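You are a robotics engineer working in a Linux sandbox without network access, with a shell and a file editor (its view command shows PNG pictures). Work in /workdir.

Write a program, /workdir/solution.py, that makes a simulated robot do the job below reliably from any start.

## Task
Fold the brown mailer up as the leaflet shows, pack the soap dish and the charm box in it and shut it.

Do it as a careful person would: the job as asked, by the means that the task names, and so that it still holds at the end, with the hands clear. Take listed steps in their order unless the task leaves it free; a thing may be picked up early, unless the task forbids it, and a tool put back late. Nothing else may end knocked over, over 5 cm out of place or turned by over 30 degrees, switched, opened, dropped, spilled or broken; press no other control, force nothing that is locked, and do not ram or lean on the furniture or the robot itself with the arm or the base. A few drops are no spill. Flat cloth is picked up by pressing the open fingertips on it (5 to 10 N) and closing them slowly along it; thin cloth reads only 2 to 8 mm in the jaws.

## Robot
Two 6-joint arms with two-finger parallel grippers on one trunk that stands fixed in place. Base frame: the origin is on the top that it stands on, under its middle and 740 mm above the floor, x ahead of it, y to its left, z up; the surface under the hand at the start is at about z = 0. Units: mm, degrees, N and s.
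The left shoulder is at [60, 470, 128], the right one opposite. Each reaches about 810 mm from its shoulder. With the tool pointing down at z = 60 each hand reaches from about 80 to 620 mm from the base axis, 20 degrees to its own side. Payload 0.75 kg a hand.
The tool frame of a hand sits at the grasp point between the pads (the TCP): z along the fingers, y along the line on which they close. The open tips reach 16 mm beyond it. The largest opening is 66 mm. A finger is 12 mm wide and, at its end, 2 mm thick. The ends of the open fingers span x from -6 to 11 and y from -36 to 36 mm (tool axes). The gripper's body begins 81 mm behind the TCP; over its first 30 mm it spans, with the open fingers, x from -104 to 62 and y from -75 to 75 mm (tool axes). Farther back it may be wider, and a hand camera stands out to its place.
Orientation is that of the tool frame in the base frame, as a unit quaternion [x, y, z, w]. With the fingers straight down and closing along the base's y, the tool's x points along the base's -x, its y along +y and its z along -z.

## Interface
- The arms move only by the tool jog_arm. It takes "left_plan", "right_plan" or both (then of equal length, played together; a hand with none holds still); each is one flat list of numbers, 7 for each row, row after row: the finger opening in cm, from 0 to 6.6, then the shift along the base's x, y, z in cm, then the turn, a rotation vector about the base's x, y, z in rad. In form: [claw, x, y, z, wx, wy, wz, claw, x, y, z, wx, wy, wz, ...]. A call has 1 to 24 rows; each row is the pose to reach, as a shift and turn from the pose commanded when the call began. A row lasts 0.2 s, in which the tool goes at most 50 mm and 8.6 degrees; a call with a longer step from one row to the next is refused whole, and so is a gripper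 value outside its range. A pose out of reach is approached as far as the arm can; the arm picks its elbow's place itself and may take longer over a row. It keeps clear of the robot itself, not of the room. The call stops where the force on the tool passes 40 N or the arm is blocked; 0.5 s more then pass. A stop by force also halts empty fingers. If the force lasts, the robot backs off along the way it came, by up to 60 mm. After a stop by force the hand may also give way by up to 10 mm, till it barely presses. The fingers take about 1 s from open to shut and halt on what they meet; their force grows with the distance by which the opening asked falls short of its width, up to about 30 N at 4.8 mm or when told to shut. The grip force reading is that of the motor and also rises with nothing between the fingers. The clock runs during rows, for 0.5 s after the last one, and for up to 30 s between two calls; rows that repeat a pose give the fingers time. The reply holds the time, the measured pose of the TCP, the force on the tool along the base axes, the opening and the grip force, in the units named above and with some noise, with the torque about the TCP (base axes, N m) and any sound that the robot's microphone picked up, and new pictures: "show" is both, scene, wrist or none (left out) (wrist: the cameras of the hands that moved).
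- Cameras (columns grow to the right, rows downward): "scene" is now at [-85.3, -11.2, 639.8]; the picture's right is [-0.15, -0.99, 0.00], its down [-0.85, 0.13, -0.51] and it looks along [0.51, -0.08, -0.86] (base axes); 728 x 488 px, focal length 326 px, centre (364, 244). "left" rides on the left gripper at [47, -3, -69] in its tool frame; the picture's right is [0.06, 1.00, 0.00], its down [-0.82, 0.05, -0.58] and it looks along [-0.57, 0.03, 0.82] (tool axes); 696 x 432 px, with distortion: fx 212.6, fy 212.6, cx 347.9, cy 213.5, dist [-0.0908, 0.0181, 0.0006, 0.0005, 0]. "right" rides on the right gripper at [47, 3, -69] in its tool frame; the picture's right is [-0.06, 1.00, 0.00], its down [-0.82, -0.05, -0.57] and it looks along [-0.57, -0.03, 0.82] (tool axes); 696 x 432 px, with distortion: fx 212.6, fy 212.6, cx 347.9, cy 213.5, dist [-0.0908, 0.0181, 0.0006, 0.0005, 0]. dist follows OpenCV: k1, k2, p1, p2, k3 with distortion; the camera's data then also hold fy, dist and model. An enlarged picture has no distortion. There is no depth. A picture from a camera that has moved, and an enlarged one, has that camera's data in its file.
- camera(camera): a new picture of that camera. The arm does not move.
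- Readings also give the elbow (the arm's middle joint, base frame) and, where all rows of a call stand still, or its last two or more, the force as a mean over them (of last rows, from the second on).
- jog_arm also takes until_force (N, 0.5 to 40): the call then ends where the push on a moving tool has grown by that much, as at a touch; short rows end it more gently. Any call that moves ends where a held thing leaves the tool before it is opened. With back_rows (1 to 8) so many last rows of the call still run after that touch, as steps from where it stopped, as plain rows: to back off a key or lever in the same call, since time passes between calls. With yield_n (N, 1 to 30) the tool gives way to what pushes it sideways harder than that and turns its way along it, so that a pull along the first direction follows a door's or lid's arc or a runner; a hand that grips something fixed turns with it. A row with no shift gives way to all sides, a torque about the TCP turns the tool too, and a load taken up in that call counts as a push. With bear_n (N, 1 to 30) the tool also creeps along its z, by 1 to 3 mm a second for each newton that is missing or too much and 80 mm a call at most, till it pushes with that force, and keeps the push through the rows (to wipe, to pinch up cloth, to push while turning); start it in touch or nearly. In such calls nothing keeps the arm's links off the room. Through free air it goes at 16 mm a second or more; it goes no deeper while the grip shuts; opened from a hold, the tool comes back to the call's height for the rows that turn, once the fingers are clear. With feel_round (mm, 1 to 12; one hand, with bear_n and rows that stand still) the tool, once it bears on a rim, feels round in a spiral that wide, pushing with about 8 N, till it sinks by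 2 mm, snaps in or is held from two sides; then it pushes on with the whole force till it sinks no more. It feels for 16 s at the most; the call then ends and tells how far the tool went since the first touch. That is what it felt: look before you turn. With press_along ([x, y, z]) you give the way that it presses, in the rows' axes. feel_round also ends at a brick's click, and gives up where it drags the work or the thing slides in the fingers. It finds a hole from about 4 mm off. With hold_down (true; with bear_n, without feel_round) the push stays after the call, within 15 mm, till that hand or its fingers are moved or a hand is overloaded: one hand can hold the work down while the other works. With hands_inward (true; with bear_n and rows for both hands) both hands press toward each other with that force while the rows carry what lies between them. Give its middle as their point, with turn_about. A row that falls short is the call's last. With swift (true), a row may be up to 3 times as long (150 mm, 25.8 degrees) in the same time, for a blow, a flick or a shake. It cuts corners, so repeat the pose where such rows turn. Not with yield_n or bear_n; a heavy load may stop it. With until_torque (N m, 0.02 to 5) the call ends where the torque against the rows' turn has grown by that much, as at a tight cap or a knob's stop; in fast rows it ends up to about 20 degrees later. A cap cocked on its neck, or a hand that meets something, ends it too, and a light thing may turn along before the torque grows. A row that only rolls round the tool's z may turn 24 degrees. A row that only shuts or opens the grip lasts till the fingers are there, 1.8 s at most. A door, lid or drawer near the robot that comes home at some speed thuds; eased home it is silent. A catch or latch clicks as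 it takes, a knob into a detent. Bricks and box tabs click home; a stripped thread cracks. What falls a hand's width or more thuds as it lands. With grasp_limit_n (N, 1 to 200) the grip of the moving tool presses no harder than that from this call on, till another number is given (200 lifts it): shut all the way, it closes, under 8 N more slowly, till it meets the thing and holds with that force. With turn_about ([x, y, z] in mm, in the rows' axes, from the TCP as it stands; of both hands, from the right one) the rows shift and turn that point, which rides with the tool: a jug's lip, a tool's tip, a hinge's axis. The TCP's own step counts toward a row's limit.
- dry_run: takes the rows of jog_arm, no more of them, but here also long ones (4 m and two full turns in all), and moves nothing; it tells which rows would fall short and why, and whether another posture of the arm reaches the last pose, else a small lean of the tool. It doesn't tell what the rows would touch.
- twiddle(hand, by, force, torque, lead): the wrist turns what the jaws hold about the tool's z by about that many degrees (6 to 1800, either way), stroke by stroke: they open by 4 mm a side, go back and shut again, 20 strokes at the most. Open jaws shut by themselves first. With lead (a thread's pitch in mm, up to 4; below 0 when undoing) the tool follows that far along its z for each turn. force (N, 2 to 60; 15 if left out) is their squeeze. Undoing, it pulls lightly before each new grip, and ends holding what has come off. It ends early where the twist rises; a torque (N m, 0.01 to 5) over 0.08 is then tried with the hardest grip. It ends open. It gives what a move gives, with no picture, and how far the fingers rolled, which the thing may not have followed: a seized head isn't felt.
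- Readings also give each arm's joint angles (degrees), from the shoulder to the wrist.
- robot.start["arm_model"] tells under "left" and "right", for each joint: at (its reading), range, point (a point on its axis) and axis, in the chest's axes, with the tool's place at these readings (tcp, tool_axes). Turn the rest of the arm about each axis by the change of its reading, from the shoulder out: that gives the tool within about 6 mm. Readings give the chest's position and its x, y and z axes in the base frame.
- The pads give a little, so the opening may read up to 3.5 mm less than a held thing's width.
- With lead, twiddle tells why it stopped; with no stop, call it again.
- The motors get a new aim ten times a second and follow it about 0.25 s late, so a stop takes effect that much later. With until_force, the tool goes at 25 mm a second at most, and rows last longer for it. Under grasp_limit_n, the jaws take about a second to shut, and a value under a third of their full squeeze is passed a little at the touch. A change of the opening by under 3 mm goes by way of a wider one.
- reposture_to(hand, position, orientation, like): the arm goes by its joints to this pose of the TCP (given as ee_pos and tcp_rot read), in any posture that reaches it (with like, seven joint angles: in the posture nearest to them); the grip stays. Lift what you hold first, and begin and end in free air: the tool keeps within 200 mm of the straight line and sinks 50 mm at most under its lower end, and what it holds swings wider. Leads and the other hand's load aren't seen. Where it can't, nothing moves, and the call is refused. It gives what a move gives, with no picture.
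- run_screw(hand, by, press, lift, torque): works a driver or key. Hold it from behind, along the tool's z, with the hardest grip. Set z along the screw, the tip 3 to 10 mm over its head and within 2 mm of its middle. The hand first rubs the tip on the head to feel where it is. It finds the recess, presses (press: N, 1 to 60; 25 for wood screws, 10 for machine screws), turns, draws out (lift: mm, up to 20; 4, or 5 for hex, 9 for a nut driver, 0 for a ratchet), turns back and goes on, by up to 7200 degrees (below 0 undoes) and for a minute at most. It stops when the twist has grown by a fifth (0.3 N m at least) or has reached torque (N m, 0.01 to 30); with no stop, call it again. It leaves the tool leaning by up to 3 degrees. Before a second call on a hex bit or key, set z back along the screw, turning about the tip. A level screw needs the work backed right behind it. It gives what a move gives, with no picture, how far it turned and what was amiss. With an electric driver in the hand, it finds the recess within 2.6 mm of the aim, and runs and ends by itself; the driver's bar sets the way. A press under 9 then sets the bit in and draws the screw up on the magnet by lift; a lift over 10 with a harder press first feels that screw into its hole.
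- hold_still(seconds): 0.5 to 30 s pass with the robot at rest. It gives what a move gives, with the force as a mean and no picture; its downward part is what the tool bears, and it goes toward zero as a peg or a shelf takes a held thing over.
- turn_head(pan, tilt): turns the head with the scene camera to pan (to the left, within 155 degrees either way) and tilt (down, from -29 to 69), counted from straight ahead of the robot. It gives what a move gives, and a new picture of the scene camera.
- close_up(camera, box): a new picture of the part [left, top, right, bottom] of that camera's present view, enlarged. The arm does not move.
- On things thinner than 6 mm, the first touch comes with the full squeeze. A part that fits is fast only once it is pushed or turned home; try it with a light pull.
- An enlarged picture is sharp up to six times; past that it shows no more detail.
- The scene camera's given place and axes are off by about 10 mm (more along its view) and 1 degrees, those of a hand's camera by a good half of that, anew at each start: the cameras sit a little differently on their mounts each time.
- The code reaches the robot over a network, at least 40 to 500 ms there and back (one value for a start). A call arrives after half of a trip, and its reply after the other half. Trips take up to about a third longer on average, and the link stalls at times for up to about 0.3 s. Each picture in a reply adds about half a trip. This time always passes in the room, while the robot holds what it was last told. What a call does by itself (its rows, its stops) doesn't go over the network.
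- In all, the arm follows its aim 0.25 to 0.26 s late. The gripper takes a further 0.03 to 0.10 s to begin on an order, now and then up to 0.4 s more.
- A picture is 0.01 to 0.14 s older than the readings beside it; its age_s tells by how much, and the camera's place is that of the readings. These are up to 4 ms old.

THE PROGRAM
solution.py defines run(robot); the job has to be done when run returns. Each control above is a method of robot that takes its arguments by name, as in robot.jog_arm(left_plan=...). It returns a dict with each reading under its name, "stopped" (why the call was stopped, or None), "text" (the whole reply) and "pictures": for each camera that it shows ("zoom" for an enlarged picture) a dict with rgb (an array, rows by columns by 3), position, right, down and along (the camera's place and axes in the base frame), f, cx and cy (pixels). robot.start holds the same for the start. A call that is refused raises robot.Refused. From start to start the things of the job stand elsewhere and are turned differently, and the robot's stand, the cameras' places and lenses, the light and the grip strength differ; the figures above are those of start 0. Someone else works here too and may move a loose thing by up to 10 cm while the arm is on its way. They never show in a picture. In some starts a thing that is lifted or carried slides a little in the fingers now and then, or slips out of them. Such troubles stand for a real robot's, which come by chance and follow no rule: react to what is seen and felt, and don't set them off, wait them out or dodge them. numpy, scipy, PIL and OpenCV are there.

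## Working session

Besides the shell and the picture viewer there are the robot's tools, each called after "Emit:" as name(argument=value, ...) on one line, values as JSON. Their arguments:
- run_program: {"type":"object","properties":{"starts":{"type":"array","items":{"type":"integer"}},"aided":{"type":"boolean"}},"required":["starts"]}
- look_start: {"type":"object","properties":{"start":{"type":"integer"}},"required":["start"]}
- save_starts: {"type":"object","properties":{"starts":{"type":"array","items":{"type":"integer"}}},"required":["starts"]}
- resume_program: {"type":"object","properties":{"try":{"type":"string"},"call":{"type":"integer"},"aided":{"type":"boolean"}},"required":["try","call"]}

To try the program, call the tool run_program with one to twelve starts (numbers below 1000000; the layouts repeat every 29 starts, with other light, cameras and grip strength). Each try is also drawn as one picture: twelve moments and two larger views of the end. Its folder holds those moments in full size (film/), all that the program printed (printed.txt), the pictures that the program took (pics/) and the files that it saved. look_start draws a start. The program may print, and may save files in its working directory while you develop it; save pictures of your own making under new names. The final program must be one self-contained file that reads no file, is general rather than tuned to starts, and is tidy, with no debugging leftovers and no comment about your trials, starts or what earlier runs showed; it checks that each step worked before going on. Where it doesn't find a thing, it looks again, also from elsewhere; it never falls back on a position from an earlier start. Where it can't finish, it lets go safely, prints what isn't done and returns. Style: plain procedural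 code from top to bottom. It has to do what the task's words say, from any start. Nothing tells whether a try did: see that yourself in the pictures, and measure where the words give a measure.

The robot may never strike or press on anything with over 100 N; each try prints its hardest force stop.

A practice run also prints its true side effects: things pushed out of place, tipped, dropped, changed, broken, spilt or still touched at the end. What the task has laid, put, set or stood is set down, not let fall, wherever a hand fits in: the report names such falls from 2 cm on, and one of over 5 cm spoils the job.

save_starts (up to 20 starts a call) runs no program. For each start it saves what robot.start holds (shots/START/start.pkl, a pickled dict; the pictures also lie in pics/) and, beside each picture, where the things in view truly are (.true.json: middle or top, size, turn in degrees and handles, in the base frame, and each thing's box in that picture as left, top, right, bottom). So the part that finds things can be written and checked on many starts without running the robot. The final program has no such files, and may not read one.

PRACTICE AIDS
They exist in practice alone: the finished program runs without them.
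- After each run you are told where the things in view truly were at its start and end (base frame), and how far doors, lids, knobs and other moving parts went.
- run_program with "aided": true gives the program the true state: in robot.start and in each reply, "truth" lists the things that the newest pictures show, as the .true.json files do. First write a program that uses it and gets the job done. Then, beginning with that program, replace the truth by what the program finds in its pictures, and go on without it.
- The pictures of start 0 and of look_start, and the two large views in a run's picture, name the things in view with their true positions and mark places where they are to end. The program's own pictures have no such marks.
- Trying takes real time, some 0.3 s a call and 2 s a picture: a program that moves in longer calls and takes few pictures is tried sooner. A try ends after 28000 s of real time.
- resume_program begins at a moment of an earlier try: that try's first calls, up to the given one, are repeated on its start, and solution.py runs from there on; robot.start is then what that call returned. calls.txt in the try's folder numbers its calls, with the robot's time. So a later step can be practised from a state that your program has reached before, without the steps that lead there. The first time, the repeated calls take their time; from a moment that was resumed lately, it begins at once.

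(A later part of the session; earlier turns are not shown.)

```bash
cd /workdir && sed -n 901,1300p solution.py
```

```text
    """A flat flap: a point of its hinge, the way out to its edge, and the way along the hinge that a hand faces."""
    return dict(root=np.r_[hinge, 2.], out=np.r_[out, 0.], mount=np.r_[mount, 0.], length=length)


def ray(flap, angle):
    return polar(angle) @ [flap['out'], UP]


def posture(flap, angle, skew):
    """The axes of a hand that lies in the flap's plane at this angle, skewed along the hinge."""
    c, s = polar(skew)
    return c * ray(flap, angle) + s * flap['mount'], c * flap['mount'] - s * ray(flap, angle)


def meet_edge(hand, flap, under):
    """Press a finger's pad on the edge of a flap that lies about flat. Gives the centre of the fingertip's arc.

    under: how far the finger can reach below the flap, where that juts out over the table's edge."""
    root, out, radius = flap['root'] - (.5 + under) * UP, flap['out'], flap['length']
    before, down = root + (radius + 7.5) * out, UP * (under == 0)
    axes, press = (posture(flap, 68, -20), 2.5) if under else (posture(flap, 80, 0), 7.)
    go(hand, dict(at=before + 50 * UP, axes=axes, grip=50, finger=-np.cross(flap['mount'], out)[2]),
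       dict(at=before + 10 * down), step=40)
    settle(hand)
    go(hand, dict(at=before, push=-4 * down), dict(at=before - 7 * out, push=-5 * down),
       dict(push=-press * out - 5 * down), step=4)
    return root + np.clip((fingertip(hand) - root) @ out - radius, -4, 3) * out


def loosen(hand, flap):
    """Carry a flat flap's edge up on a finger's pad, so far that the flap will rest off the table."""
    for _ in range(5):
        root = meet_edge(hand, flap, 0)
        for angles in (0, 6, 12), (18, 24):
            go(hand, *[dict(at=root + flap['length'] * ray(flap, a), axes=posture(flap, 80 + .9 * a, 0),
                            push=.7 * ray(flap, a + 90) - 7 * ray(flap, a)) for a in angles], step=4)
            held = (fingertip(hand) - root) @ ray(flap, angles[-1]) > flap['length'] - 9
            if not held:
                break
        if held:
            dwell(6)
        go(hand, dict(push=(0, 0, 0)), dict(at=root + (flap['length'] + 12) * flap['out'] + 35 * UP))
        if held:
            return
    raise Hitch('the edge of a flap kept slipping off the finger')


def pry(hand, flap, under):
    """Get a finger under a flap's edge and carry the edge up along its arc."""
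    root = meet_edge(hand, flap, under)
    go(hand, *[dict(at=root + (flap['length'] + .5) * ray(flap, a),
                    push=.5 * ray(flap, a + 90) - (2.5 + a / 28) * ray(flap, a))
               for a in np.linspace(0, 38, 5)], step=4)


def take_edge(hand, flap, angle, skew):
    """Grip a flap that stands up at this angle."""
    axes = posture(flap, np.clip(angle, 55, 105), skew)
    go(hand, dict(at=flap['root'] + flap['length'] * ray(flap, angle) + 45 * axes[0], axes=axes, grip=40, finger=0),
       step=40)
    go(hand, dict(at=flap['root'] + (flap['length'] + 8) * ray(flap, angle)), step=20)
    settle(hand)
    go(hand, dict(at=flap['root'] + (flap['length'] - 24) * ray(flap, angle)), step=12)
    close_on_card(hand)


def slip_under(hand, flap):
    """Slide a finger just over the table, under a flap that is off it."""
    edge, out = flap['root'] + flap['length'] * flap['out'] + 2.5 * UP, flap['out']
    go(hand, dict(at=edge + 16 * out + 50 * UP, axes=posture(flap, 52, 10), grip=60,
                  finger=-np.cross(flap['mount'], out)[2]), dict(at=edge + 14 * out + 22 * UP))
    go(hand, dict(at=edge + 14 * out + 6 * UP), step=6)
    settle(hand)
    go(hand, dict(at=edge + 7 * out), dict(at=edge - 8 * out + .5 * UP), step=5, wait=1)
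    if (fingertip(hand) - edge) @ out > -3:
        raise Hitch('a finger did not get under a flap')
    go(hand, dict(at=edge - 13 * out + .5 * UP))


def tip_up(hand, flap, pivot, pitch, roll):
    """Get a finger under a flat flap while the other hand tips the mailer up, about a pivot, by its front wall."""
    helper, wall, R = other(hand), flap_at((35, -56.5), (0, -1), (-1, 0), 59.5), turn(y=roll) @ turn(x=-pitch)
    take_edge(helper, wall, S['angles']['front'], -20)
    at, axes = wall['root'] + 35.5 * ray(wall, 90), np.array(posture(wall, 90, -20))
    go(helper, dict(at=pivot + R @ (at - pivot), axes=axes @ R.T), step=6)
    slip_under(hand, flap)
    go(helper, dict(at=at, axes=axes, push=-2 * UP), step=6, wait=1)
    go(helper, dict(grip=30, push=(0, 0, 0)), dict(at=at + 55 * UP), step=15)


def fetch(slack=1.):
    """Draw the mailer back to the bench by its front wall, if it has strayed."""
    start, bench, wall = pose_now(), S['bench'], flap_at((35, -56.5), (0, -1), (-1, 0), 59.5)
    if np.hypot(*(bench - start)[:2]) < 22 * slack and abs(bench[2] - start[2]) < 7 * slack:
        return
    hand, path = hand_for(S['centre'] + turn(z=S['yaw']) @ (0, -56.5, 0)), []
    at, axes = wall['root'] + 35.5 * ray(wall, S['angles']['front']), posture(wall, S['angles']['front'], -20)
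    take_edge(hand, wall, S['angles']['front'], -20)
    for part in (.25, .5, .75, 1.):
        set_frame(start + part * (bench - start))
        path.append(aim(hand, at, axes=axes))
    move({hand: path}, step=10, wait=1)
    go(hand, dict(grip=30), dict(at=at + 55 * UP), step=15)
    locate()


def scoop(hand, flap):
    """Lift a flap with the finger that is under it, and grip it at about 52 degrees."""
    go(hand, *[dict(at=flap['root'] + flap['length'] * ray(flap, a) - under * ray(flap, 52),
                    push=-flap['out'], grip=grip)
               for a, under, grip in ((22, 12, 48), (34, 16, 38), (43, 21, 30), (50, 26, 30))], step=5)
    close_on_card(hand)


def press_crease(hand, end, following):
    """Press a wall that the other hand holds bent over, so hard that it will rest nearly upright.

    end: +1 for the back wall, -1 for the front one. following: the other hand's aim meanwhile."""
    wall = flap_at((62, end * 56.5), (0, end), (-1, 0), 59.)

    def on(angle):
        return wall['root'] + 48 * ray(wall, angle) + 2 * ray(wall, angle - 90)
    go(hand, dict(at=on(132) + (70, 10 * end, 60), lean=(22, 14 * (end > 0)), mount=0, grip=0, finger=0),
       dict(at=on(132) + 20 * UP), dict(at=on(137)), step=25)
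    move({hand: [aim(hand, on(148), push=17 * ray(wall, 260))], other(hand): [aim(other(hand), **following)]}, step=3)
    dwell(8)
    S['angles'].update({('back ear' if end > 0 else 'front ear', s): -13. for s in (1, -1)})
    go(hand, dict(push=(0, 0, 0)), dict(at=on(130) + 20 * UP), dict(at=(200, end * 60, 110)))


def take_front_wall(hand, under):
    """Pry the flat front wall up by its edge, and grip it."""
    helper, wall = other(hand), flap_at((48, -56.5), (0, -1), (-1, 0), 59.5)
    if under:
        hold(helper, 30, -15, (18, 24), push=18)
    else:
        hold(helper, -42, 14, (40, 19), push=20)
        go(helper, dict(push=(0, -3, -20)))
        loosen(hand, wall)
    pry(hand, wall, under)
    go(hand, *[dict(at=wall['root'] + 59.5 * ray(wall, a) - deep * ray(wall, 78) + 2 * ray(wall, -8),
                    push=1.5 * ray(wall, a + 90), axes=posture(wall, 78, -12), grip=36)
               for a, deep in ((52, 14), (66, 20), (78, 25))], step=6)
    close_on_card(hand)
    unhold(helper, (30, 10, 30))
    go(helper, dict(at=(170, 15, 105), lean=(18, 24)))


def bend_front_wall(hand):
    helper, wall = other(hand), flap_at((48, -56.5), (0, -1), (-1, 0), 59.5)

    def swung(angle, down):
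        return dict(at=wall['root'] + 34 * ray(wall, angle), axes=posture(wall, min(angle, 142), -12), finger=0,
                    push=-down * UP)
    go(hand, *[swung(angle, 3) for angle in (95, 110, 125, 137)], step=8)
    if not gripping(hand):
        raise Hitch('the front wall slipped out')
    press_crease(helper, -1, swung(147, 3))
    go(hand, *[swung(angle, 2) for angle in (135, 120, 105, 92)], dict(grip=36, push=(0, 0, 0)), step=8)


def raise_front_wall(hand, pose, under):
    if S['angles']['front'] > 35:
        take_edge(hand, flap_at((48, -56.5), (0, -1), (-1, 0), 59.5), S['angles']['front'], -12)
    else:
        slide(pose)
        take_front_wall(hand, under)
    bend_front_wall(hand)
    go(hand, dict(at=(48, -58, 90)))


def wing_aim(wall, wing, pivot, along=66., out=24.):
    """The aim of a hand that holds the wing, with the lid in line with the back wall."""
    r, n = np.r_[0., polar(wall + 2)], np.r_[0., polar(wall + 92)]
    w = polar(wing) @ [(1., 0., 0.), n]
    c, s = polar(pivot)
    up_hand = c * w + s * r
    at = np.r_[76.4, (56.5, 2.) + 59 * polar(wall)] + along * r + (out + 6) * w - 6 * up_hand
    return dict(at=at, axes=(up_hand, s * w - c * r))


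def take_wing(hand, pose):
    """Grip a wing of the flat lid."""
    helper, wing = other(hand), flap_at((76.4, 181), (1, 0), (0, -1), 50.6)
    slide(pose)
    if S['angles']['wing', side(hand)] > 12:
        hold(helper, 25, 162, (25, -10), push=14, over=100)
        slip_under(hand, wing)
    else:
        tip_up(hand, wing, np.array([62., 277., 0.]), 7, 2.5)
        hold(helper, 25, 162, (25, -10), push=14, over=100)
    scoop(hand, wing)
    unhold(helper, (0, 0, 80))


def raise_back_wall(hand, pose):
    """Take the lid by a wing and swing it, with the back wall, so far over that the wall stays up."""
    helper, back, bent = other(hand), S['angles']['back'], S['angles']['wing', side(hand)]
    if back < 25:
        take_wing(hand, pose)
    hold(helper, 70, -5, (45, 0), -90, 14, 80)
    if back >= 25:
        go(hand, dict(**wing_aim(back, bent, 55, along=110, out=90), grip=50, finger=0),
           wing_aim(back, bent, 55, along=90, out=55))
        settle(hand)
        go(hand, wing_aim(back, bent, 55), step=12)
        close_on_card(hand)

    def swung(wall, wing, pivot, down):
        return dict(**wing_aim(wall, wing, pivot), finger=0,
                    push=(40 + 1.2 * wall) / 125 * np.r_[0, polar(wall + 90)] - down * np.r_[0, polar(wall)])
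    steps = (15, 50, 8, 0), (35, 45, 25, 0), (60, 36, 42, 0), (80, 25, 50, 2), (97, 15, 55, 8)
    go(hand, *[swung(*step) for step in steps if step[0] > min(back, 90)], step=12)
    unhold(helper, (90, 0, 70))
    go(hand, dict(**wing_aim(115, 0, 60), push=-5 * UP), dict(**wing_aim(135, -20, 60), push=-3 * UP), step=12)
    if not gripping(hand):
        raise Hitch('the wing slipped out')
    press_crease(helper, 1, dict(**wing_aim(146, -28, 60), push=-2 * UP))
    go(hand, *[wing_aim(wall, wing, 60) for wall, wing in ((130, -22), (115, -14), (100, -8))], step=12)
    go(hand, dict(grip=30, push=(0, 0, 0)), wait=2)
    go(hand, wing_aim(95, -8, 55, along=100, out=80))
    go(hand, dict(at=(220, 40, 170)))


def sweep_ear(hand, end, leans):
    """Push an ear round with the fingertips, low down, so far that it springs back to a right angle.

    end: +1 for the back ear, -1 for the front one. leans: of the hand, at each 30 degrees."""
    def behind(angle, z, gap):
        u, y = 42 * polar(angle) + gap * polar(angle - 90)
        return 85 + u, end * (58.5 - y), z
    go(hand, dict(at=(200, end * 60, 80), lean=(leans[0][0], -20), mount=-90, grip=0, finger=0),
       dict(at=(170, 7 + end * 103, 45), lean=leans[0]), dict(at=(122, 7 + end * 103, 12)), step=30)
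    settle(hand)
    go(hand, dict(at=behind(-15, 11, 14)), step=12)
    for angle, z, lean in zip((10, 30, 60, 90, 120, 149), (11, 14, 19, 20, 20, 17), leans):
        go(hand, dict(at=behind(angle, z, 4), lean=lean), step=10)
    dwell(6)
    go(hand, dict(at=behind(120, 20, 4), lean=leans[4]), dict(at=behind(90, 20, 8), lean=leans[3]),
       dict(at=(130, end * 5, 45), lean=(35, -10)), step=15)


def fold_ears(hand):
    helper = other(hand)
    make_room(S['bench'])
    fetch()
    hold(helper, 112, 0, (25, 0), -90, 20)
    if S['angles']['back ear', side(hand)] < 60:
        sweep_ear(hand, 1, ((52, -3), (52, -3), (46, -12), (33, -25), (20, -28), (10, -30)))
    if S['angles']['front ear', side(hand)] < 60:
        sweep_ear(hand, -1, ((25, -20), (25, -18), (28, -10), (28, 0), (28, 0), (25, 10)))
    unhold(helper, (60, -10, 70))


def square_walls(hand):
    """Push the front wall, and the lid with the back wall, upright again."""
    go(hand, dict(at=(170, -90, 130), lean=(25, -12), mount=-90, grip=0, finger=0), dict(at=(68, -112, 90)),
       dict(at=(68, -105, 46)), dict(at=(68, -70, 46)))
    go(hand, dict(at=(68, -54, 46)), step=5, wait=1)
    go(hand, dict(at=(68, -90, 60)), dict(at=(170, -80, 150), lean=(25, 0)), dict(at=(200, 60, 200)),
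       dict(at=(190, 135, 210)), dict(at=(55, 130, 197), lean=(20, 10)), step=40)
    go(hand, dict(at=(55, 100, 200)), dict(at=(55, 44, 200)), step=12, wait=1)
    go(hand, dict(at=(55, 80, 240)), dict(at=(220, 60, 240), lean=(20, 0)), step=40)


def on_side_flap(wall, roll, along):
    """The point that far along the inner wall, with the outer wall and both top creases bent by these angles."""
    u, z = (88.3, 2.) + 59 * polar(wall) + 6.9 * polar(wall + roll) + along * polar(wall + 2 * roll)
    return np.array([u, -14., z])


def raise_side_wall(hand):
    flap = flap_at((152.5, -10), (1, 0), (0, -1), 59.)
    if S['angles']['inner', side(hand)] > 12:
        hold(other(hand), 22, -20, (20, 0), -90, 20, 95)
        slip_under(hand, flap)
    else:
        tip_up(hand, flap, np.array([212., 58., 0.]), 8.5, 2)
        hold(other(hand), 22, -20, (20, 0), -90, 20, 95)
    scoop(hand, flap)
    go(hand, *[dict(at=on_side_flap(wall, (slope - wall) / 2, 29), axes=posture(flap, slope, 8), finger=0)
               for wall, slope in ((20, 58), (45, 68), (70, 80), (88, 90))], step=10)
    dwell(3)
    go(hand, dict(at=on_side_flap(60, 8, 27), axes=posture(flap, 76, 8)), dict(grip=40), dict(at=(150, -16, 135)))


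def roll_side_wall(hand):
    """Roll the raised flap over the ears with one finger, till the fingers have the double wall between them."""
    def rolled(wall, roll, lean, grip):
        return dict(at=on_side_flap(wall, roll, 36) + np.insert(2 * polar(wall + 2 * roll - 90), 1, 0),
                    lean=(lean, -14), grip=grip)
    go(hand, dict(at=(212, -14, 125), lean=(27, -14), mount=-90, grip=60, finger=1))
    if S['angles']['top', side(hand)] < 30:
        go(hand, dict(at=(205, -14, 72)))
        go(hand, *[rolled(wall, roll, 27, 60) for wall, roll in ((44, 5), (58, 11), (82, 12), (88, 22), (89, 34))],
           step=10)
    else:
        go(hand, dict(at=(115, -14, 105), lean=(32, -14), grip=54))
        go(hand, *[dict(at=(u, -14, z)) for u, z in ((104, 80), (76, 74), (46, 72))], step=10)
    go(hand, rolled(89, 45, 25, 54), rolled(89, 55, 20, 49), step=10)
    S['angles'].update({('top', side(hand)): 57., ('inner', side(hand)): 35.})
    unhold(other(hand), (0, 0, 80))
    go(other(hand), dict(at=(200, 0, 110)))
    go(hand, rolled(89, 65, 14, 40), dict(at=(54, -11, 27), lean=(4, -14)),
       dict(at=(61, -7, 16), lean=(-8, -14), grip=32), step=6)


def seat_side_wall(hand):
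    """Squeeze the double wall and draw it down till its tabs click into the slots."""
    def squeeze(grip, z, down=0):
        go(hand, dict(at=(90.5, -6, z), lean=(-8, -14), finger=-1, grip=grip, push=(0, 0, -down)), step=3, wait=1)

    squeeze(24, 21)
    for z, tight, loose in 2 * ((21, 9, 12), (17, 4, 12), (21, 4, 10.5), (17, 3, 12), (14, 3, 11)):
        for grip in 17, tight, loose:
            squeeze(grip, z)
        squeeze(loose, z - 8, 5)
        if S['clicks']:
            S['angles'].update({('top', side(hand)): 85., ('inner', side(hand)): 95.})
            go(hand, dict(at=(96, -6, 20), grip=24, push=(0, 0, 0)), dict(at=(96, -18, 85), lean=(0, -14)), step=15)
            return
    go(hand, dict(at=(112, -6, 25), grip=66, push=(0, 0, 0)), dict(at=(135, -12, 78)),
       dict(at=(150, -16, 120)), step=12)
    raise Hitch('the tabs did not click home')


def press_rim(hand):
    """Press the top of a side wall level, so that its tabs are fully home."""
    go(hand, dict(at=(83, -22, 85), lean=(3, -15), mount=0, grip=0, finger=0))
    go(hand, dict(at=(83, -22, 68)), step=10)
    go(hand, dict(at=(83, -22, 62), push=(0, 0, -3)), dict(push=(0, 0, -18)), step=4)
    dwell(3)
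    unhold(hand, (30, -10, 40))


def fold_side_wall(hand):
    make_room(S['bench'])
    fetch()
    if S['angles']['outer', side(hand)] < 25:
        raise_side_wall(hand)
    else:
        hold(other(hand), 22, -20, (20, 0), -90, 20, 95)
    square_walls(hand)
    roll_side_wall(hand)
    seat_side_wall(hand)
    press_rim(hand)


def let_go():
    """Open both hands and lift them clear."""
    with suppress(Hitch):
        move({hand: [dict(push=np.zeros(3), grip=np.clip(S['last'][hand + '_width'] + 12, 22, 66), shut=0)]
              for hand in HANDS}, wait=3)
    with suppress(Hitch):
        move({hand: [dict(at=S[hand]['aim']['at'] - 35 * axes_of(S[hand]['aim'])[:, 2] + 35 * UP)]
              for hand in HANDS}, step=12)


def attempt(step, *arguments):
    """Try a step. If it goes wrong, let go and give False."""
    try:
        step(*arguments)
    except Hitch as hitch:
        print(f'A step has to be done again: {hitch}.')
        let_go()
        return False
    return True


def fold(what, hoped, slack, step, *arguments):
    """Repeat a step till it goes smoothly and some creases are seen at the angles hoped for, less the slack."""
    for _ in range(5):
        smooth = attempt(step, *arguments)
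        locate(hoped)
        if smooth and all(S['angles'][name] > angle - slack for name, angle in hoped.items()):
            return
    raise Trouble(f'it was not possible to {what}')


def bring_to_bench():
    make_room(S['bench'])
    slide(S['bench'])


def work_places():
    """Where to raise the front wall and how far a finger can get under it there, and where to raise the back wall.

    The front wall is best raised over the table's far edge, and the lid has to rise clear of the camera's post."""
    edge, aside = table_edge(), 118. * (1 if S['centre'][1] >= 0 else -1)
    S['bench'] = BENCH if edge < 430 else CLOSE_BENCH
    if edge >= 430:
        return np.array([198., 0., 90.]), 0, np.array([282., aside, 90.])
    if edge > 352:
        return np.array([edge - 47, 0., 90.]), 7, np.array([max(edge - 47, 324.), 0., 90.])
    return np.array([edge - 47, aside, 90.]), 7, np.array([edge - 38, aside, 90.])


def fold_mailer():
    stand_clear()
    front, under, back = work_places()
```

```bash
cd /workdir && sed -n 1301,1660p solution.py
```

```text
    hand = hand_for(back + [0, 1, 0])
    fold('turn the mailer round', {}, 0, turn_round)
    fold('clear the way', {}, 0, make_room, front, back, S['bench'])
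    fold('raise the front wall', {'front': 88}, 8, raise_front_wall, hand, front, under)
    fold('raise the back wall', {'back': 88, ('wing', side(hand)): -10}, 10, raise_back_wall, hand, back)
    fold('slide the mailer within reach', {}, 0, bring_to_bench)
    for hand in 'right', 'left':
        fold('fold the ears in', {('back ear', side(hand)): 90, ('front ear', side(hand)): 90}, 28,
             fold_ears, hand)
    for hand in HANDS:
        S['clicks'] = 0
        fold('fold a side wall', {('outer', side(hand)): 90}, 12, fold_side_wall, hand)


# ---------------------------------------------------------------- moving the two things

def over(place, z, roll, grip, push=0.):
    """An aim in the base frame. roll: the way that the tool's -x points, and that the hand leans."""
    return dict(at=np.r_[place[:2], z], roll=roll, swing=np.cross(UP, np.r_[20 * polar(roll), 0.]), grip=grip, finger=0,
                push=-push * UP, shut=0)


def hand_for(place):
    return 'left' if place[1] > 0 else 'right'


def bearing(place):
    """Direction and distance of a place from the nearer shoulder."""
    x, y = place[:2] - SHOULDER[hand_for(place)][:2]
    return np.degrees(np.arctan2(y, x)), np.hypot(x, y)


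def facing(place, share=.5):
    """The roll of a hand over a place: a share of its bearing, but with the gripper's body clear of the mailer."""
    most = np.degrees(np.arcsin(np.clip((abs(place[1]) - 175) / 157, -.3, 1)))
    return -np.sign(place[1]) * min(share * abs(bearing(place)[0]), most)


def find_ware(name):
    """Look for a thing on the table with all cameras, turning the head and moving the hands if need be."""
    for pan in (0, 30, -30):
        for camera in ('scene',) + HANDS:
            if camera == 'scene' and pan:
                S['robot'].turn_head(pan=pan, tilt=66)
            place = ware_in(name, *look(camera))
            if camera == 'scene' and pan:
                S['robot'].turn_head(pan=0, tilt=66)
            if place is not None:
                return place
        beside((300, 60 + 2 * pan, 200), (0, 0), 66)
    raise Trouble(f'the {name} was not found')


def hover(name, place):
    """Bring the nearer hand over a thing. Gives its place as the hand's camera sees it."""
    hand = hand_for(place)
    for _ in range(4):
        move({hand: [over(place[:2] + 20 * polar(facing(place)), 75, facing(place), 66)]}, step=40, wait=1)
        seen = ware_in(name, *look(hand))
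        if seen is None or hand_for(seen) != hand:
            break
        if np.hypot(*(seen - place)[:2]) < 15:
            return seen
        place = seen
    raise Hitch(f'the {name} was not where it had been seen')


def drag(name, place, goal):
    """Slide a thing over the table with the shut fingers."""
    hand, place = hand_for(place), hover(name, place)
    z, first, last = TOPS[name], facing(place, .8), facing(goal)
    move({hand: [over(place, 45, first, 0), over(place, z + 12, first, 0)]}, step=15)
    move({hand: [over(place, z, first, 0, 4)]}, step=5)
    move({hand: [over(goal, z, last, 0, 4)]}, step=12)
    move({hand: [over(goal, z + 8, last, 0), over(goal, 90, last, 0)]}, step=20)


def in_the_way(name, place, poses):
    """Whether a thing lies near the flat blank at any of these poses."""
    points = np.c_[np.mgrid[-1:2, -1:2].reshape(2, -1).T * WARES[name] / 2, np.zeros(9)] @ turn(z=place[2]).T
    return min(off_outline(to_mailer(points + [*place[:2], 0.], pose)[:, :2]).min() for pose in poses) < 38


def make_room(*goals):
    """Slide the two things aside where they lie on the blank's way to these poses."""
    poses = np.vstack([np.linspace(a, b, 9)[1:] for a, b in zip((pose_now(), *goals), goals)])[1:]
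    for name in WARES:
        for _ in range(3):
            place = find_ware(name)
            if not in_the_way(name, place, poses):
                break
            way = np.sign(place[1])
            drag(name, place, np.array([250., way * (350 + max(way * goal[1] for goal in goals))]))
            stand_clear()


def awkward(place):
    """Whether a thing lies too near a shoulder, or the mailer, to be gripped."""
    way, distance = bearing(place)
    return distance < max(150, 120 + 75 * abs(polar(place[2] - way)[1])) or abs(place[1] - S['centre'][1]) < 285


def holding(hand, name):
    return abs(S['last'][hand + '_width'] - WARES[name][1] + 2) < 6


def pick(name, place, shift):
    """Grip a thing across its width and lift it. shift: whether to slide it to a handy place first in any case."""
    hand = hand_for(place)
    if shift or awkward(place):
        goal = np.array([250., S['centre'][1] + 330 * np.sign(place[1]), 0.])
        drag(name, place, goal)
        place = goal
    place = hover(name, place)
    roll = facing(place) + (place[2] - facing(place) + 90) % 180 - 90
    if abs(place[1] - S['centre'][1]) < 275:
        raise Hitch(f'the {name} lies too near the mailer')
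    move({hand: [over(place, 60, roll, 66), over(place, 30, roll, 66)]}, step=20)
    settle(hand)
    move({hand: [over(place, 1, roll, 66, 2)]}, step=8, wait=1)
    if miss(hand)[2] > 8:
        raise Hitch(f'a finger came down on the {name}')
    move({hand: [dict(at=S[hand]['aim']['at'] + (miss(hand)[2] + 2) * UP, push=np.zeros(3))]})
    move({hand: [dict(grip=WARES[name][1], shut=1)]}, wait=4)
    carry(hand, name, dict(at=fingertip(hand) + 18 * UP))


def carry(hand, name, *aims):
    go(hand, *aims, step=25)
    if not holding(hand, name):
        raise Hitch(f'the {name} is not in the hand')


def put_in(hand, name, half):
    """Carry a thing over the side wall and set it down, tilted a little so that the fingers clear the walls.

    half: -1 for the half of the mailer that is far from this hand, +1 for the near one."""
    u = half * (61 - WARES[name][1] / 2)
    carry(hand, name, dict(at=(310, -25, 28)), dict(lean=(-12 * half, -20), mount=-90), dict(at=(215, -25, 40)))
    carry(hand, name, dict(at=(185, -20, 95)), dict(at=(u - 15 * half, -8, 92)))
    settle(hand)
    go(hand, dict(at=(u - 8 * half, -2, 55)), dict(at=(u - 3 * half, 5, 28)), step=12)
    settle(hand, within=2)
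    go(hand, dict(at=(u, 6, 10)), step=5, wait=1)
    go(hand, dict(grip=WARES[name][1] + 9, shut=0), wait=3)
    go(hand, dict(at=(u - 16 * half, -18, 85)), dict(at=(25, -30, 120), lean=(12, -20)), step=15)


def wares_inside():
    """Look into the mailer. Gives the places, in its frame, of the things that lie there."""
    locate()
    go('right', dict(at=(25, -30, 120), lean=(12, -20)), wait=1)
    picture, view = look('right')
    stand_clear()
    seen = {name: ware_in(name, picture, view, 3.) for name in WARES}
    seen = {name: to_mailer(np.r_[place[:2], 0.], pose_now()) for name, place in seen.items() if place is not None}
    return {name: place for name, place in seen.items() if abs(place[0]) < 75 and abs(place[1]) < 50}


def pack_ware(name, inside, shift):
    fetch()
    place = find_ware(name)
    hand = hand_for(place)
    pick(name, place, shift)
    put_in(hand, name, 1 if any(there[0] * side(hand) < 0 for there in inside.values()) else -1)


def push_to_middle(place):
    """Push a packed thing away from the side wall, so that the wing of the lid will pass beside it."""
    hand, y = 'left' if side('left') * place[0] < 0 else 'right', np.clip(place[1], -5, 6)
    go(hand, dict(at=(-20, -35, 120), lean=(16, -20), mount=-90, grip=0, finger=0), dict(at=(-55, y - 22, 72)))
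    settle(hand)
    go(hand, dict(at=(-68, y - 7, 30)), dict(at=(-72, y, 11)), step=10)
    go(hand, dict(at=(-57, y, 11), push=(.5, 0, 0)), step=4)
    go(hand, dict(at=(-62, y, 14), push=(0, 0, 0)), dict(at=(-45, y - 24, 80)), dict(at=(0, -35, 125)), step=15)
    stand_clear()


def pack():
    inside = {}
    for name in WARES:
        for count in range(7):
            attempt(pack_ware, name, inside, count in (2, 4))
            inside.update(wares_inside())
            if name in inside:
                break
        else:
            raise Trouble(f'the {name} could not be put into the mailer')
    for _ in range(3):
        for place in inside.values():
            if not attempt(push_to_middle, place):
                locate()
        inside.update(wares_inside())
        if np.ptp([place[0] for place in inside.values()]) < 66:
            return
    raise Trouble('the things could not be pushed clear of the side walls')


# ---------------------------------------------------------------- shutting the lid

def hold_box(hand):
    """Press the shut fingers on the top of a side wall."""
    for u in (86.5, 89, 84):
        go(hand, dict(at=(u + 25, -45, 110), lean=(36, -15), mount=-90, grip=0, finger=0), dict(at=(u, -38, 72)),
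           step=40)
        settle(hand)
        go(hand, dict(at=(u, -38, 61), push=(0, 0, -3)), dict(push=(0, 0, -12)), step=4)
        if fingertip(hand)[2] > 56:
            return
        go(hand, dict(push=(0, 0, 0)), dict(at=(u + 10, -38, 85)))
    raise Hitch('the fingers found no hold on the side wall')


def tuck_aim(angle, along, u, back=0):
    """The aim of a hand that holds the upright lid or its tuck, with the tuck bent forward by this angle."""
    tuck = flap_at((0, 0), (0, -1), (-1, 0), 53.)
    return dict(at=np.array([u, 61. + back, 170.]) + along * ray(tuck, 90 - angle),
                axes=posture(tuck, 90 - angle, -25), finger=0)


def take_lid(hand, along, u):
    """Grip the upright lid from above, that far over the tuck's crease."""
    go(hand, dict(at=(200, 0, 240), lean=(25, 0), mount=0, grip=64, finger=0), tuck_aim(0, 75, u + 40, 12), step=40)
    settle(hand, within=3)
    go(hand, tuck_aim(0, 35, u + 20, 12), dict(**tuck_aim(0, along, u), grip=32), step=15)
    settle(hand)
    close_on_card(hand)


def fold_wing(hand):
    """Push a wing round with the fingertips while the other hand holds the lid."""
    def behind(angle, gap=4):
        u, y = 38 * polar(angle) + gap * polar(angle - 90)
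        return 76.4 + u, 60 - y, 122
    helper = other(hand)
    fetch(1.6)
    take_lid(helper, -14, -5)
    go(helper, dict(push=(0, 0, -4)))
    go(hand, dict(at=(200, 60, 150), lean=(25, 5), mount=-90, grip=0, finger=0), dict(at=(170, 100, 135)),
       dict(at=(114, 100, 122)), step=40)
    settle(hand)
    go(hand, *[dict(at=behind(angle), lean=lean) for angle, lean in
               ((-15, (25, 5)), (30, (28, 0)), (60, (30, -10)), (90, (30, -20)), (120, (24, -28)))], step=10)
    move({hand: [aim(hand, behind(154), (16, -30), push=(-.6, 1.25, 0))],
          helper: [aim(helper, push=(0, -1.1, -4))]}, step=8)
    dwell(7)
    move({hand: [aim(hand, behind(120), (24, -28), push=(0, 0, 0))], helper: [aim(helper, push=(0, 0, -4))]}, step=15)
    go(hand, dict(at=behind(85, 8), lean=(30, -20)), dict(at=(140, -10, 130)), step=15)
    go(helper, dict(push=(0, 0, 0), grip=36), tuck_aim(0, 75, 35), dict(at=(200, 0, 240)), step=30)


def crease_tuck(hand):
    take_lid(hand, 28, 10)
    for angle, back in (30, 0), (60, 5), (84, 18):
        go(hand, tuck_aim(angle, 28, 10, back), step=10)
    dwell(5)
    go(hand, tuck_aim(55, 28, 10), dict(grip=30), tuck_aim(55, 75, 35), step=15)
    S['angles']['tuck'] = 54.


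def on_lid(lid, back):
    """A point of the lid's outer face, that far back from the tuck's crease."""
    return np.r_[10., (57.5, 61.) + (109 - back) * polar(90 + lid) + 1.5 * polar(lid)]


def on_tuck(lid, tuck, along, gap=0):
    """A point of the tuck's outer face, with the lid's and the tuck's creases at these angles."""
    return np.r_[10., (57.5, 61.) + 109 * polar(90 + lid) + along * polar(90 + lid + tuck)
                 + (1.5 + gap) * polar(lid + tuck)]


def leaning(angle):
    """The axes of a hand over the lid that leans forward by this angle."""
    return tuck_aim(angle, 0, 0)['axes']


def bend_tuck(hand):
    """Bend the tuck under with the front finger, and pinch it and the lid between both."""
    for back in 0, 5, -5:
        go(hand, dict(at=(30, 40, 250), axes=leaning(0), grip=58, finger=-1), dict(at=on_tuck(-5 - back, 53, 33, 20)))
        settle(hand)
        for lid, tuck in (-4 - back, 58), (-back, 78), (4 - back, 97), (7, 110), (9, 118):
            go(hand, dict(at=on_tuck(lid, tuck, 34), push=(0, 0, -tuck / 50)), step=6)
        if fingertip(hand)[2] < 163:
            go(hand, dict(grip=33), wait=2)
            return
        go(hand, dict(at=(10, 20, 215), push=(0, 0, 0)), step=15)
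    raise Hitch('the tuck could not be bent')


def lead_tuck(hand):
    """Swing the pinched lid down, near enough to its hinge for the tuck to pass behind the front wall."""
    deeper, steps = 2., ((16, 20), (25, 23), (37, 27), (48, 30), (58, 30), (68, 30))
    for first in 0, 2, 2:
        for lid, far in steps[first:]:
            front, back = on_tuck(lid, 117, 34), on_lid(lid, far)
            _, y, z = back - front
            go(hand, dict(at=front - deeper * np.r_[0, polar(108 + lid)], axes=leaning(np.degrees(np.arctan2(z, y))),
                          grip=33, push=(0, 0, 0)), step=8)
            reach = np.linalg.norm(fingertip(hand)[1:] - (57.5, 61.))
            if 20 < lid < 50:
                deeper = np.clip(deeper + .8 * (reach - 106), 0, 14)
        if fingertip(hand)[2] < 79 and reach < 112:
            return
        deeper += 4
    raise Hitch('the tuck would not go behind the front wall')


def tuck_in(hand):
    bend_tuck(hand)
    lead_tuck(hand)
    unhold(other(hand), (90, 0, 50))
    for lid, lean, grip in (68, 25, 50), (72, 8, 62), (80, 5, 62), (88, 5, 62):
        go(hand, dict(at=on_lid(lid, 30), axes=leaning(lean), grip=grip, finger=1), step=6)


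def press_lid(hand):
    go(hand, dict(at=on_lid(91, 30), push=(0, 0, -8)), wait=3)
    if fingertip(hand)[2] > 65.5:
        raise Hitch('the lid would not go down')
    dwell(8)
    go(hand, dict(push=(0, 0, 0)), dict(at=(10, -22, 150)), step=10)


def shut_lid():
    hold_box('left')
    if S['angles']['tuck'] < 35:
        crease_tuck('right')
    tuck_in('right')
    press_lid('right')
    go('right', dict(at=(200, -30, 170)))


def shut_mailer():
    for hand in HANDS:
        fold('fold a wing of the lid in', {('wing', side(hand)): 85}, 18, fold_wing, hand)
    for _ in range(3):
        smooth = attempt(shut_lid)
        locate({'lid': 90, 'tuck': 90})
        if smooth and S['angles']['lid'] > 86:
            return
        if S['angles']['lid'] > 25:
            break
    raise Trouble('the lid could not be shut')


# ---------------------------------------------------------------- the job

def run(robot):
    to_do = ['folding the mailer', 'packing the soap dish and the charm box', 'shutting the mailer']
    prepare(robot)
    try:
        survey()
        for stage in fold_mailer, pack, shut_mailer:
            stage()
            to_do.pop(0)
        print('The mailer is folded, packed and shut.')
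    except (Trouble, Hitch, robot.Refused) as trouble:
        let_go()
        print(f'Stopped, since {trouble}. Not done: {", ".join(to_do)}.')
```

```bash
cd /workdir && ls runs/107_start174 runs/107_start174/film && md5sum solution.py old/c14/solution_C.py && grep -nE "open\(|pickle|truth|import " solution.py
```

```text
runs/107_start174:
calls.txt
film
film.png
pics
printed.txt
solution.py

runs/107_start174/film:
00_0s.png
01_30s.png
02_53s.png
03_85s.png
04_114s.png
05_152s.png
06_221s.png
07_298s.png
08_373s.png
09_419s.png
10_495s.png
11_550s.png
583bb76232f5c4a303e4bf030cf42103  solution.py
583bb76232f5c4a303e4bf030cf42103  old/c14/solution_C.py
8:import re
9:from contextlib import suppress
11:import numpy as np
12:import cv2
13:from scipy.ndimage import map_coordinates
14:from scipy.spatial import cKDTree
15:from scipy.spatial.transform import Rotation
```

View /workdir/runs/107_start174/film.png

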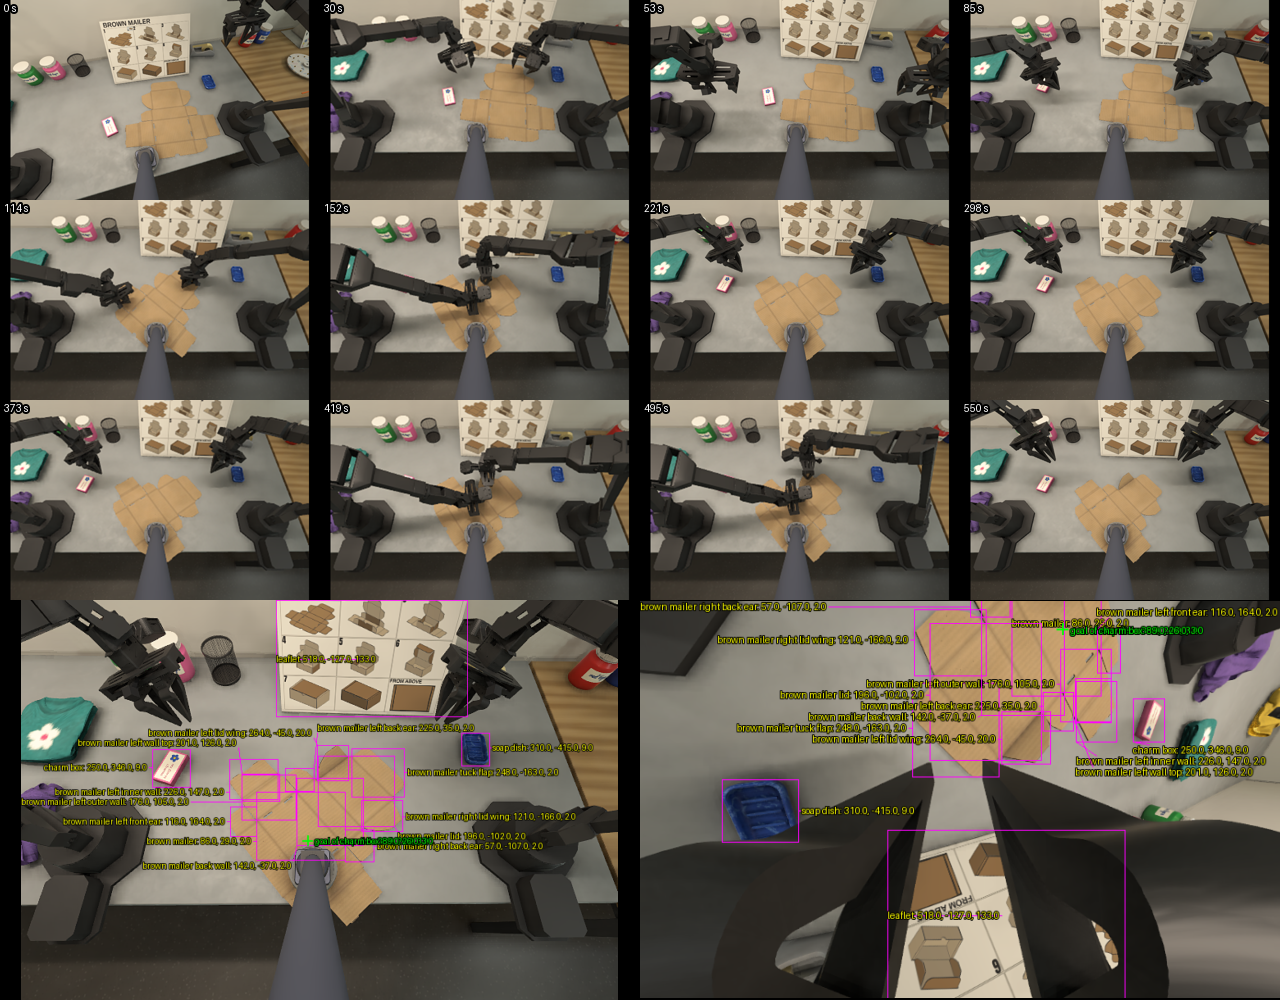

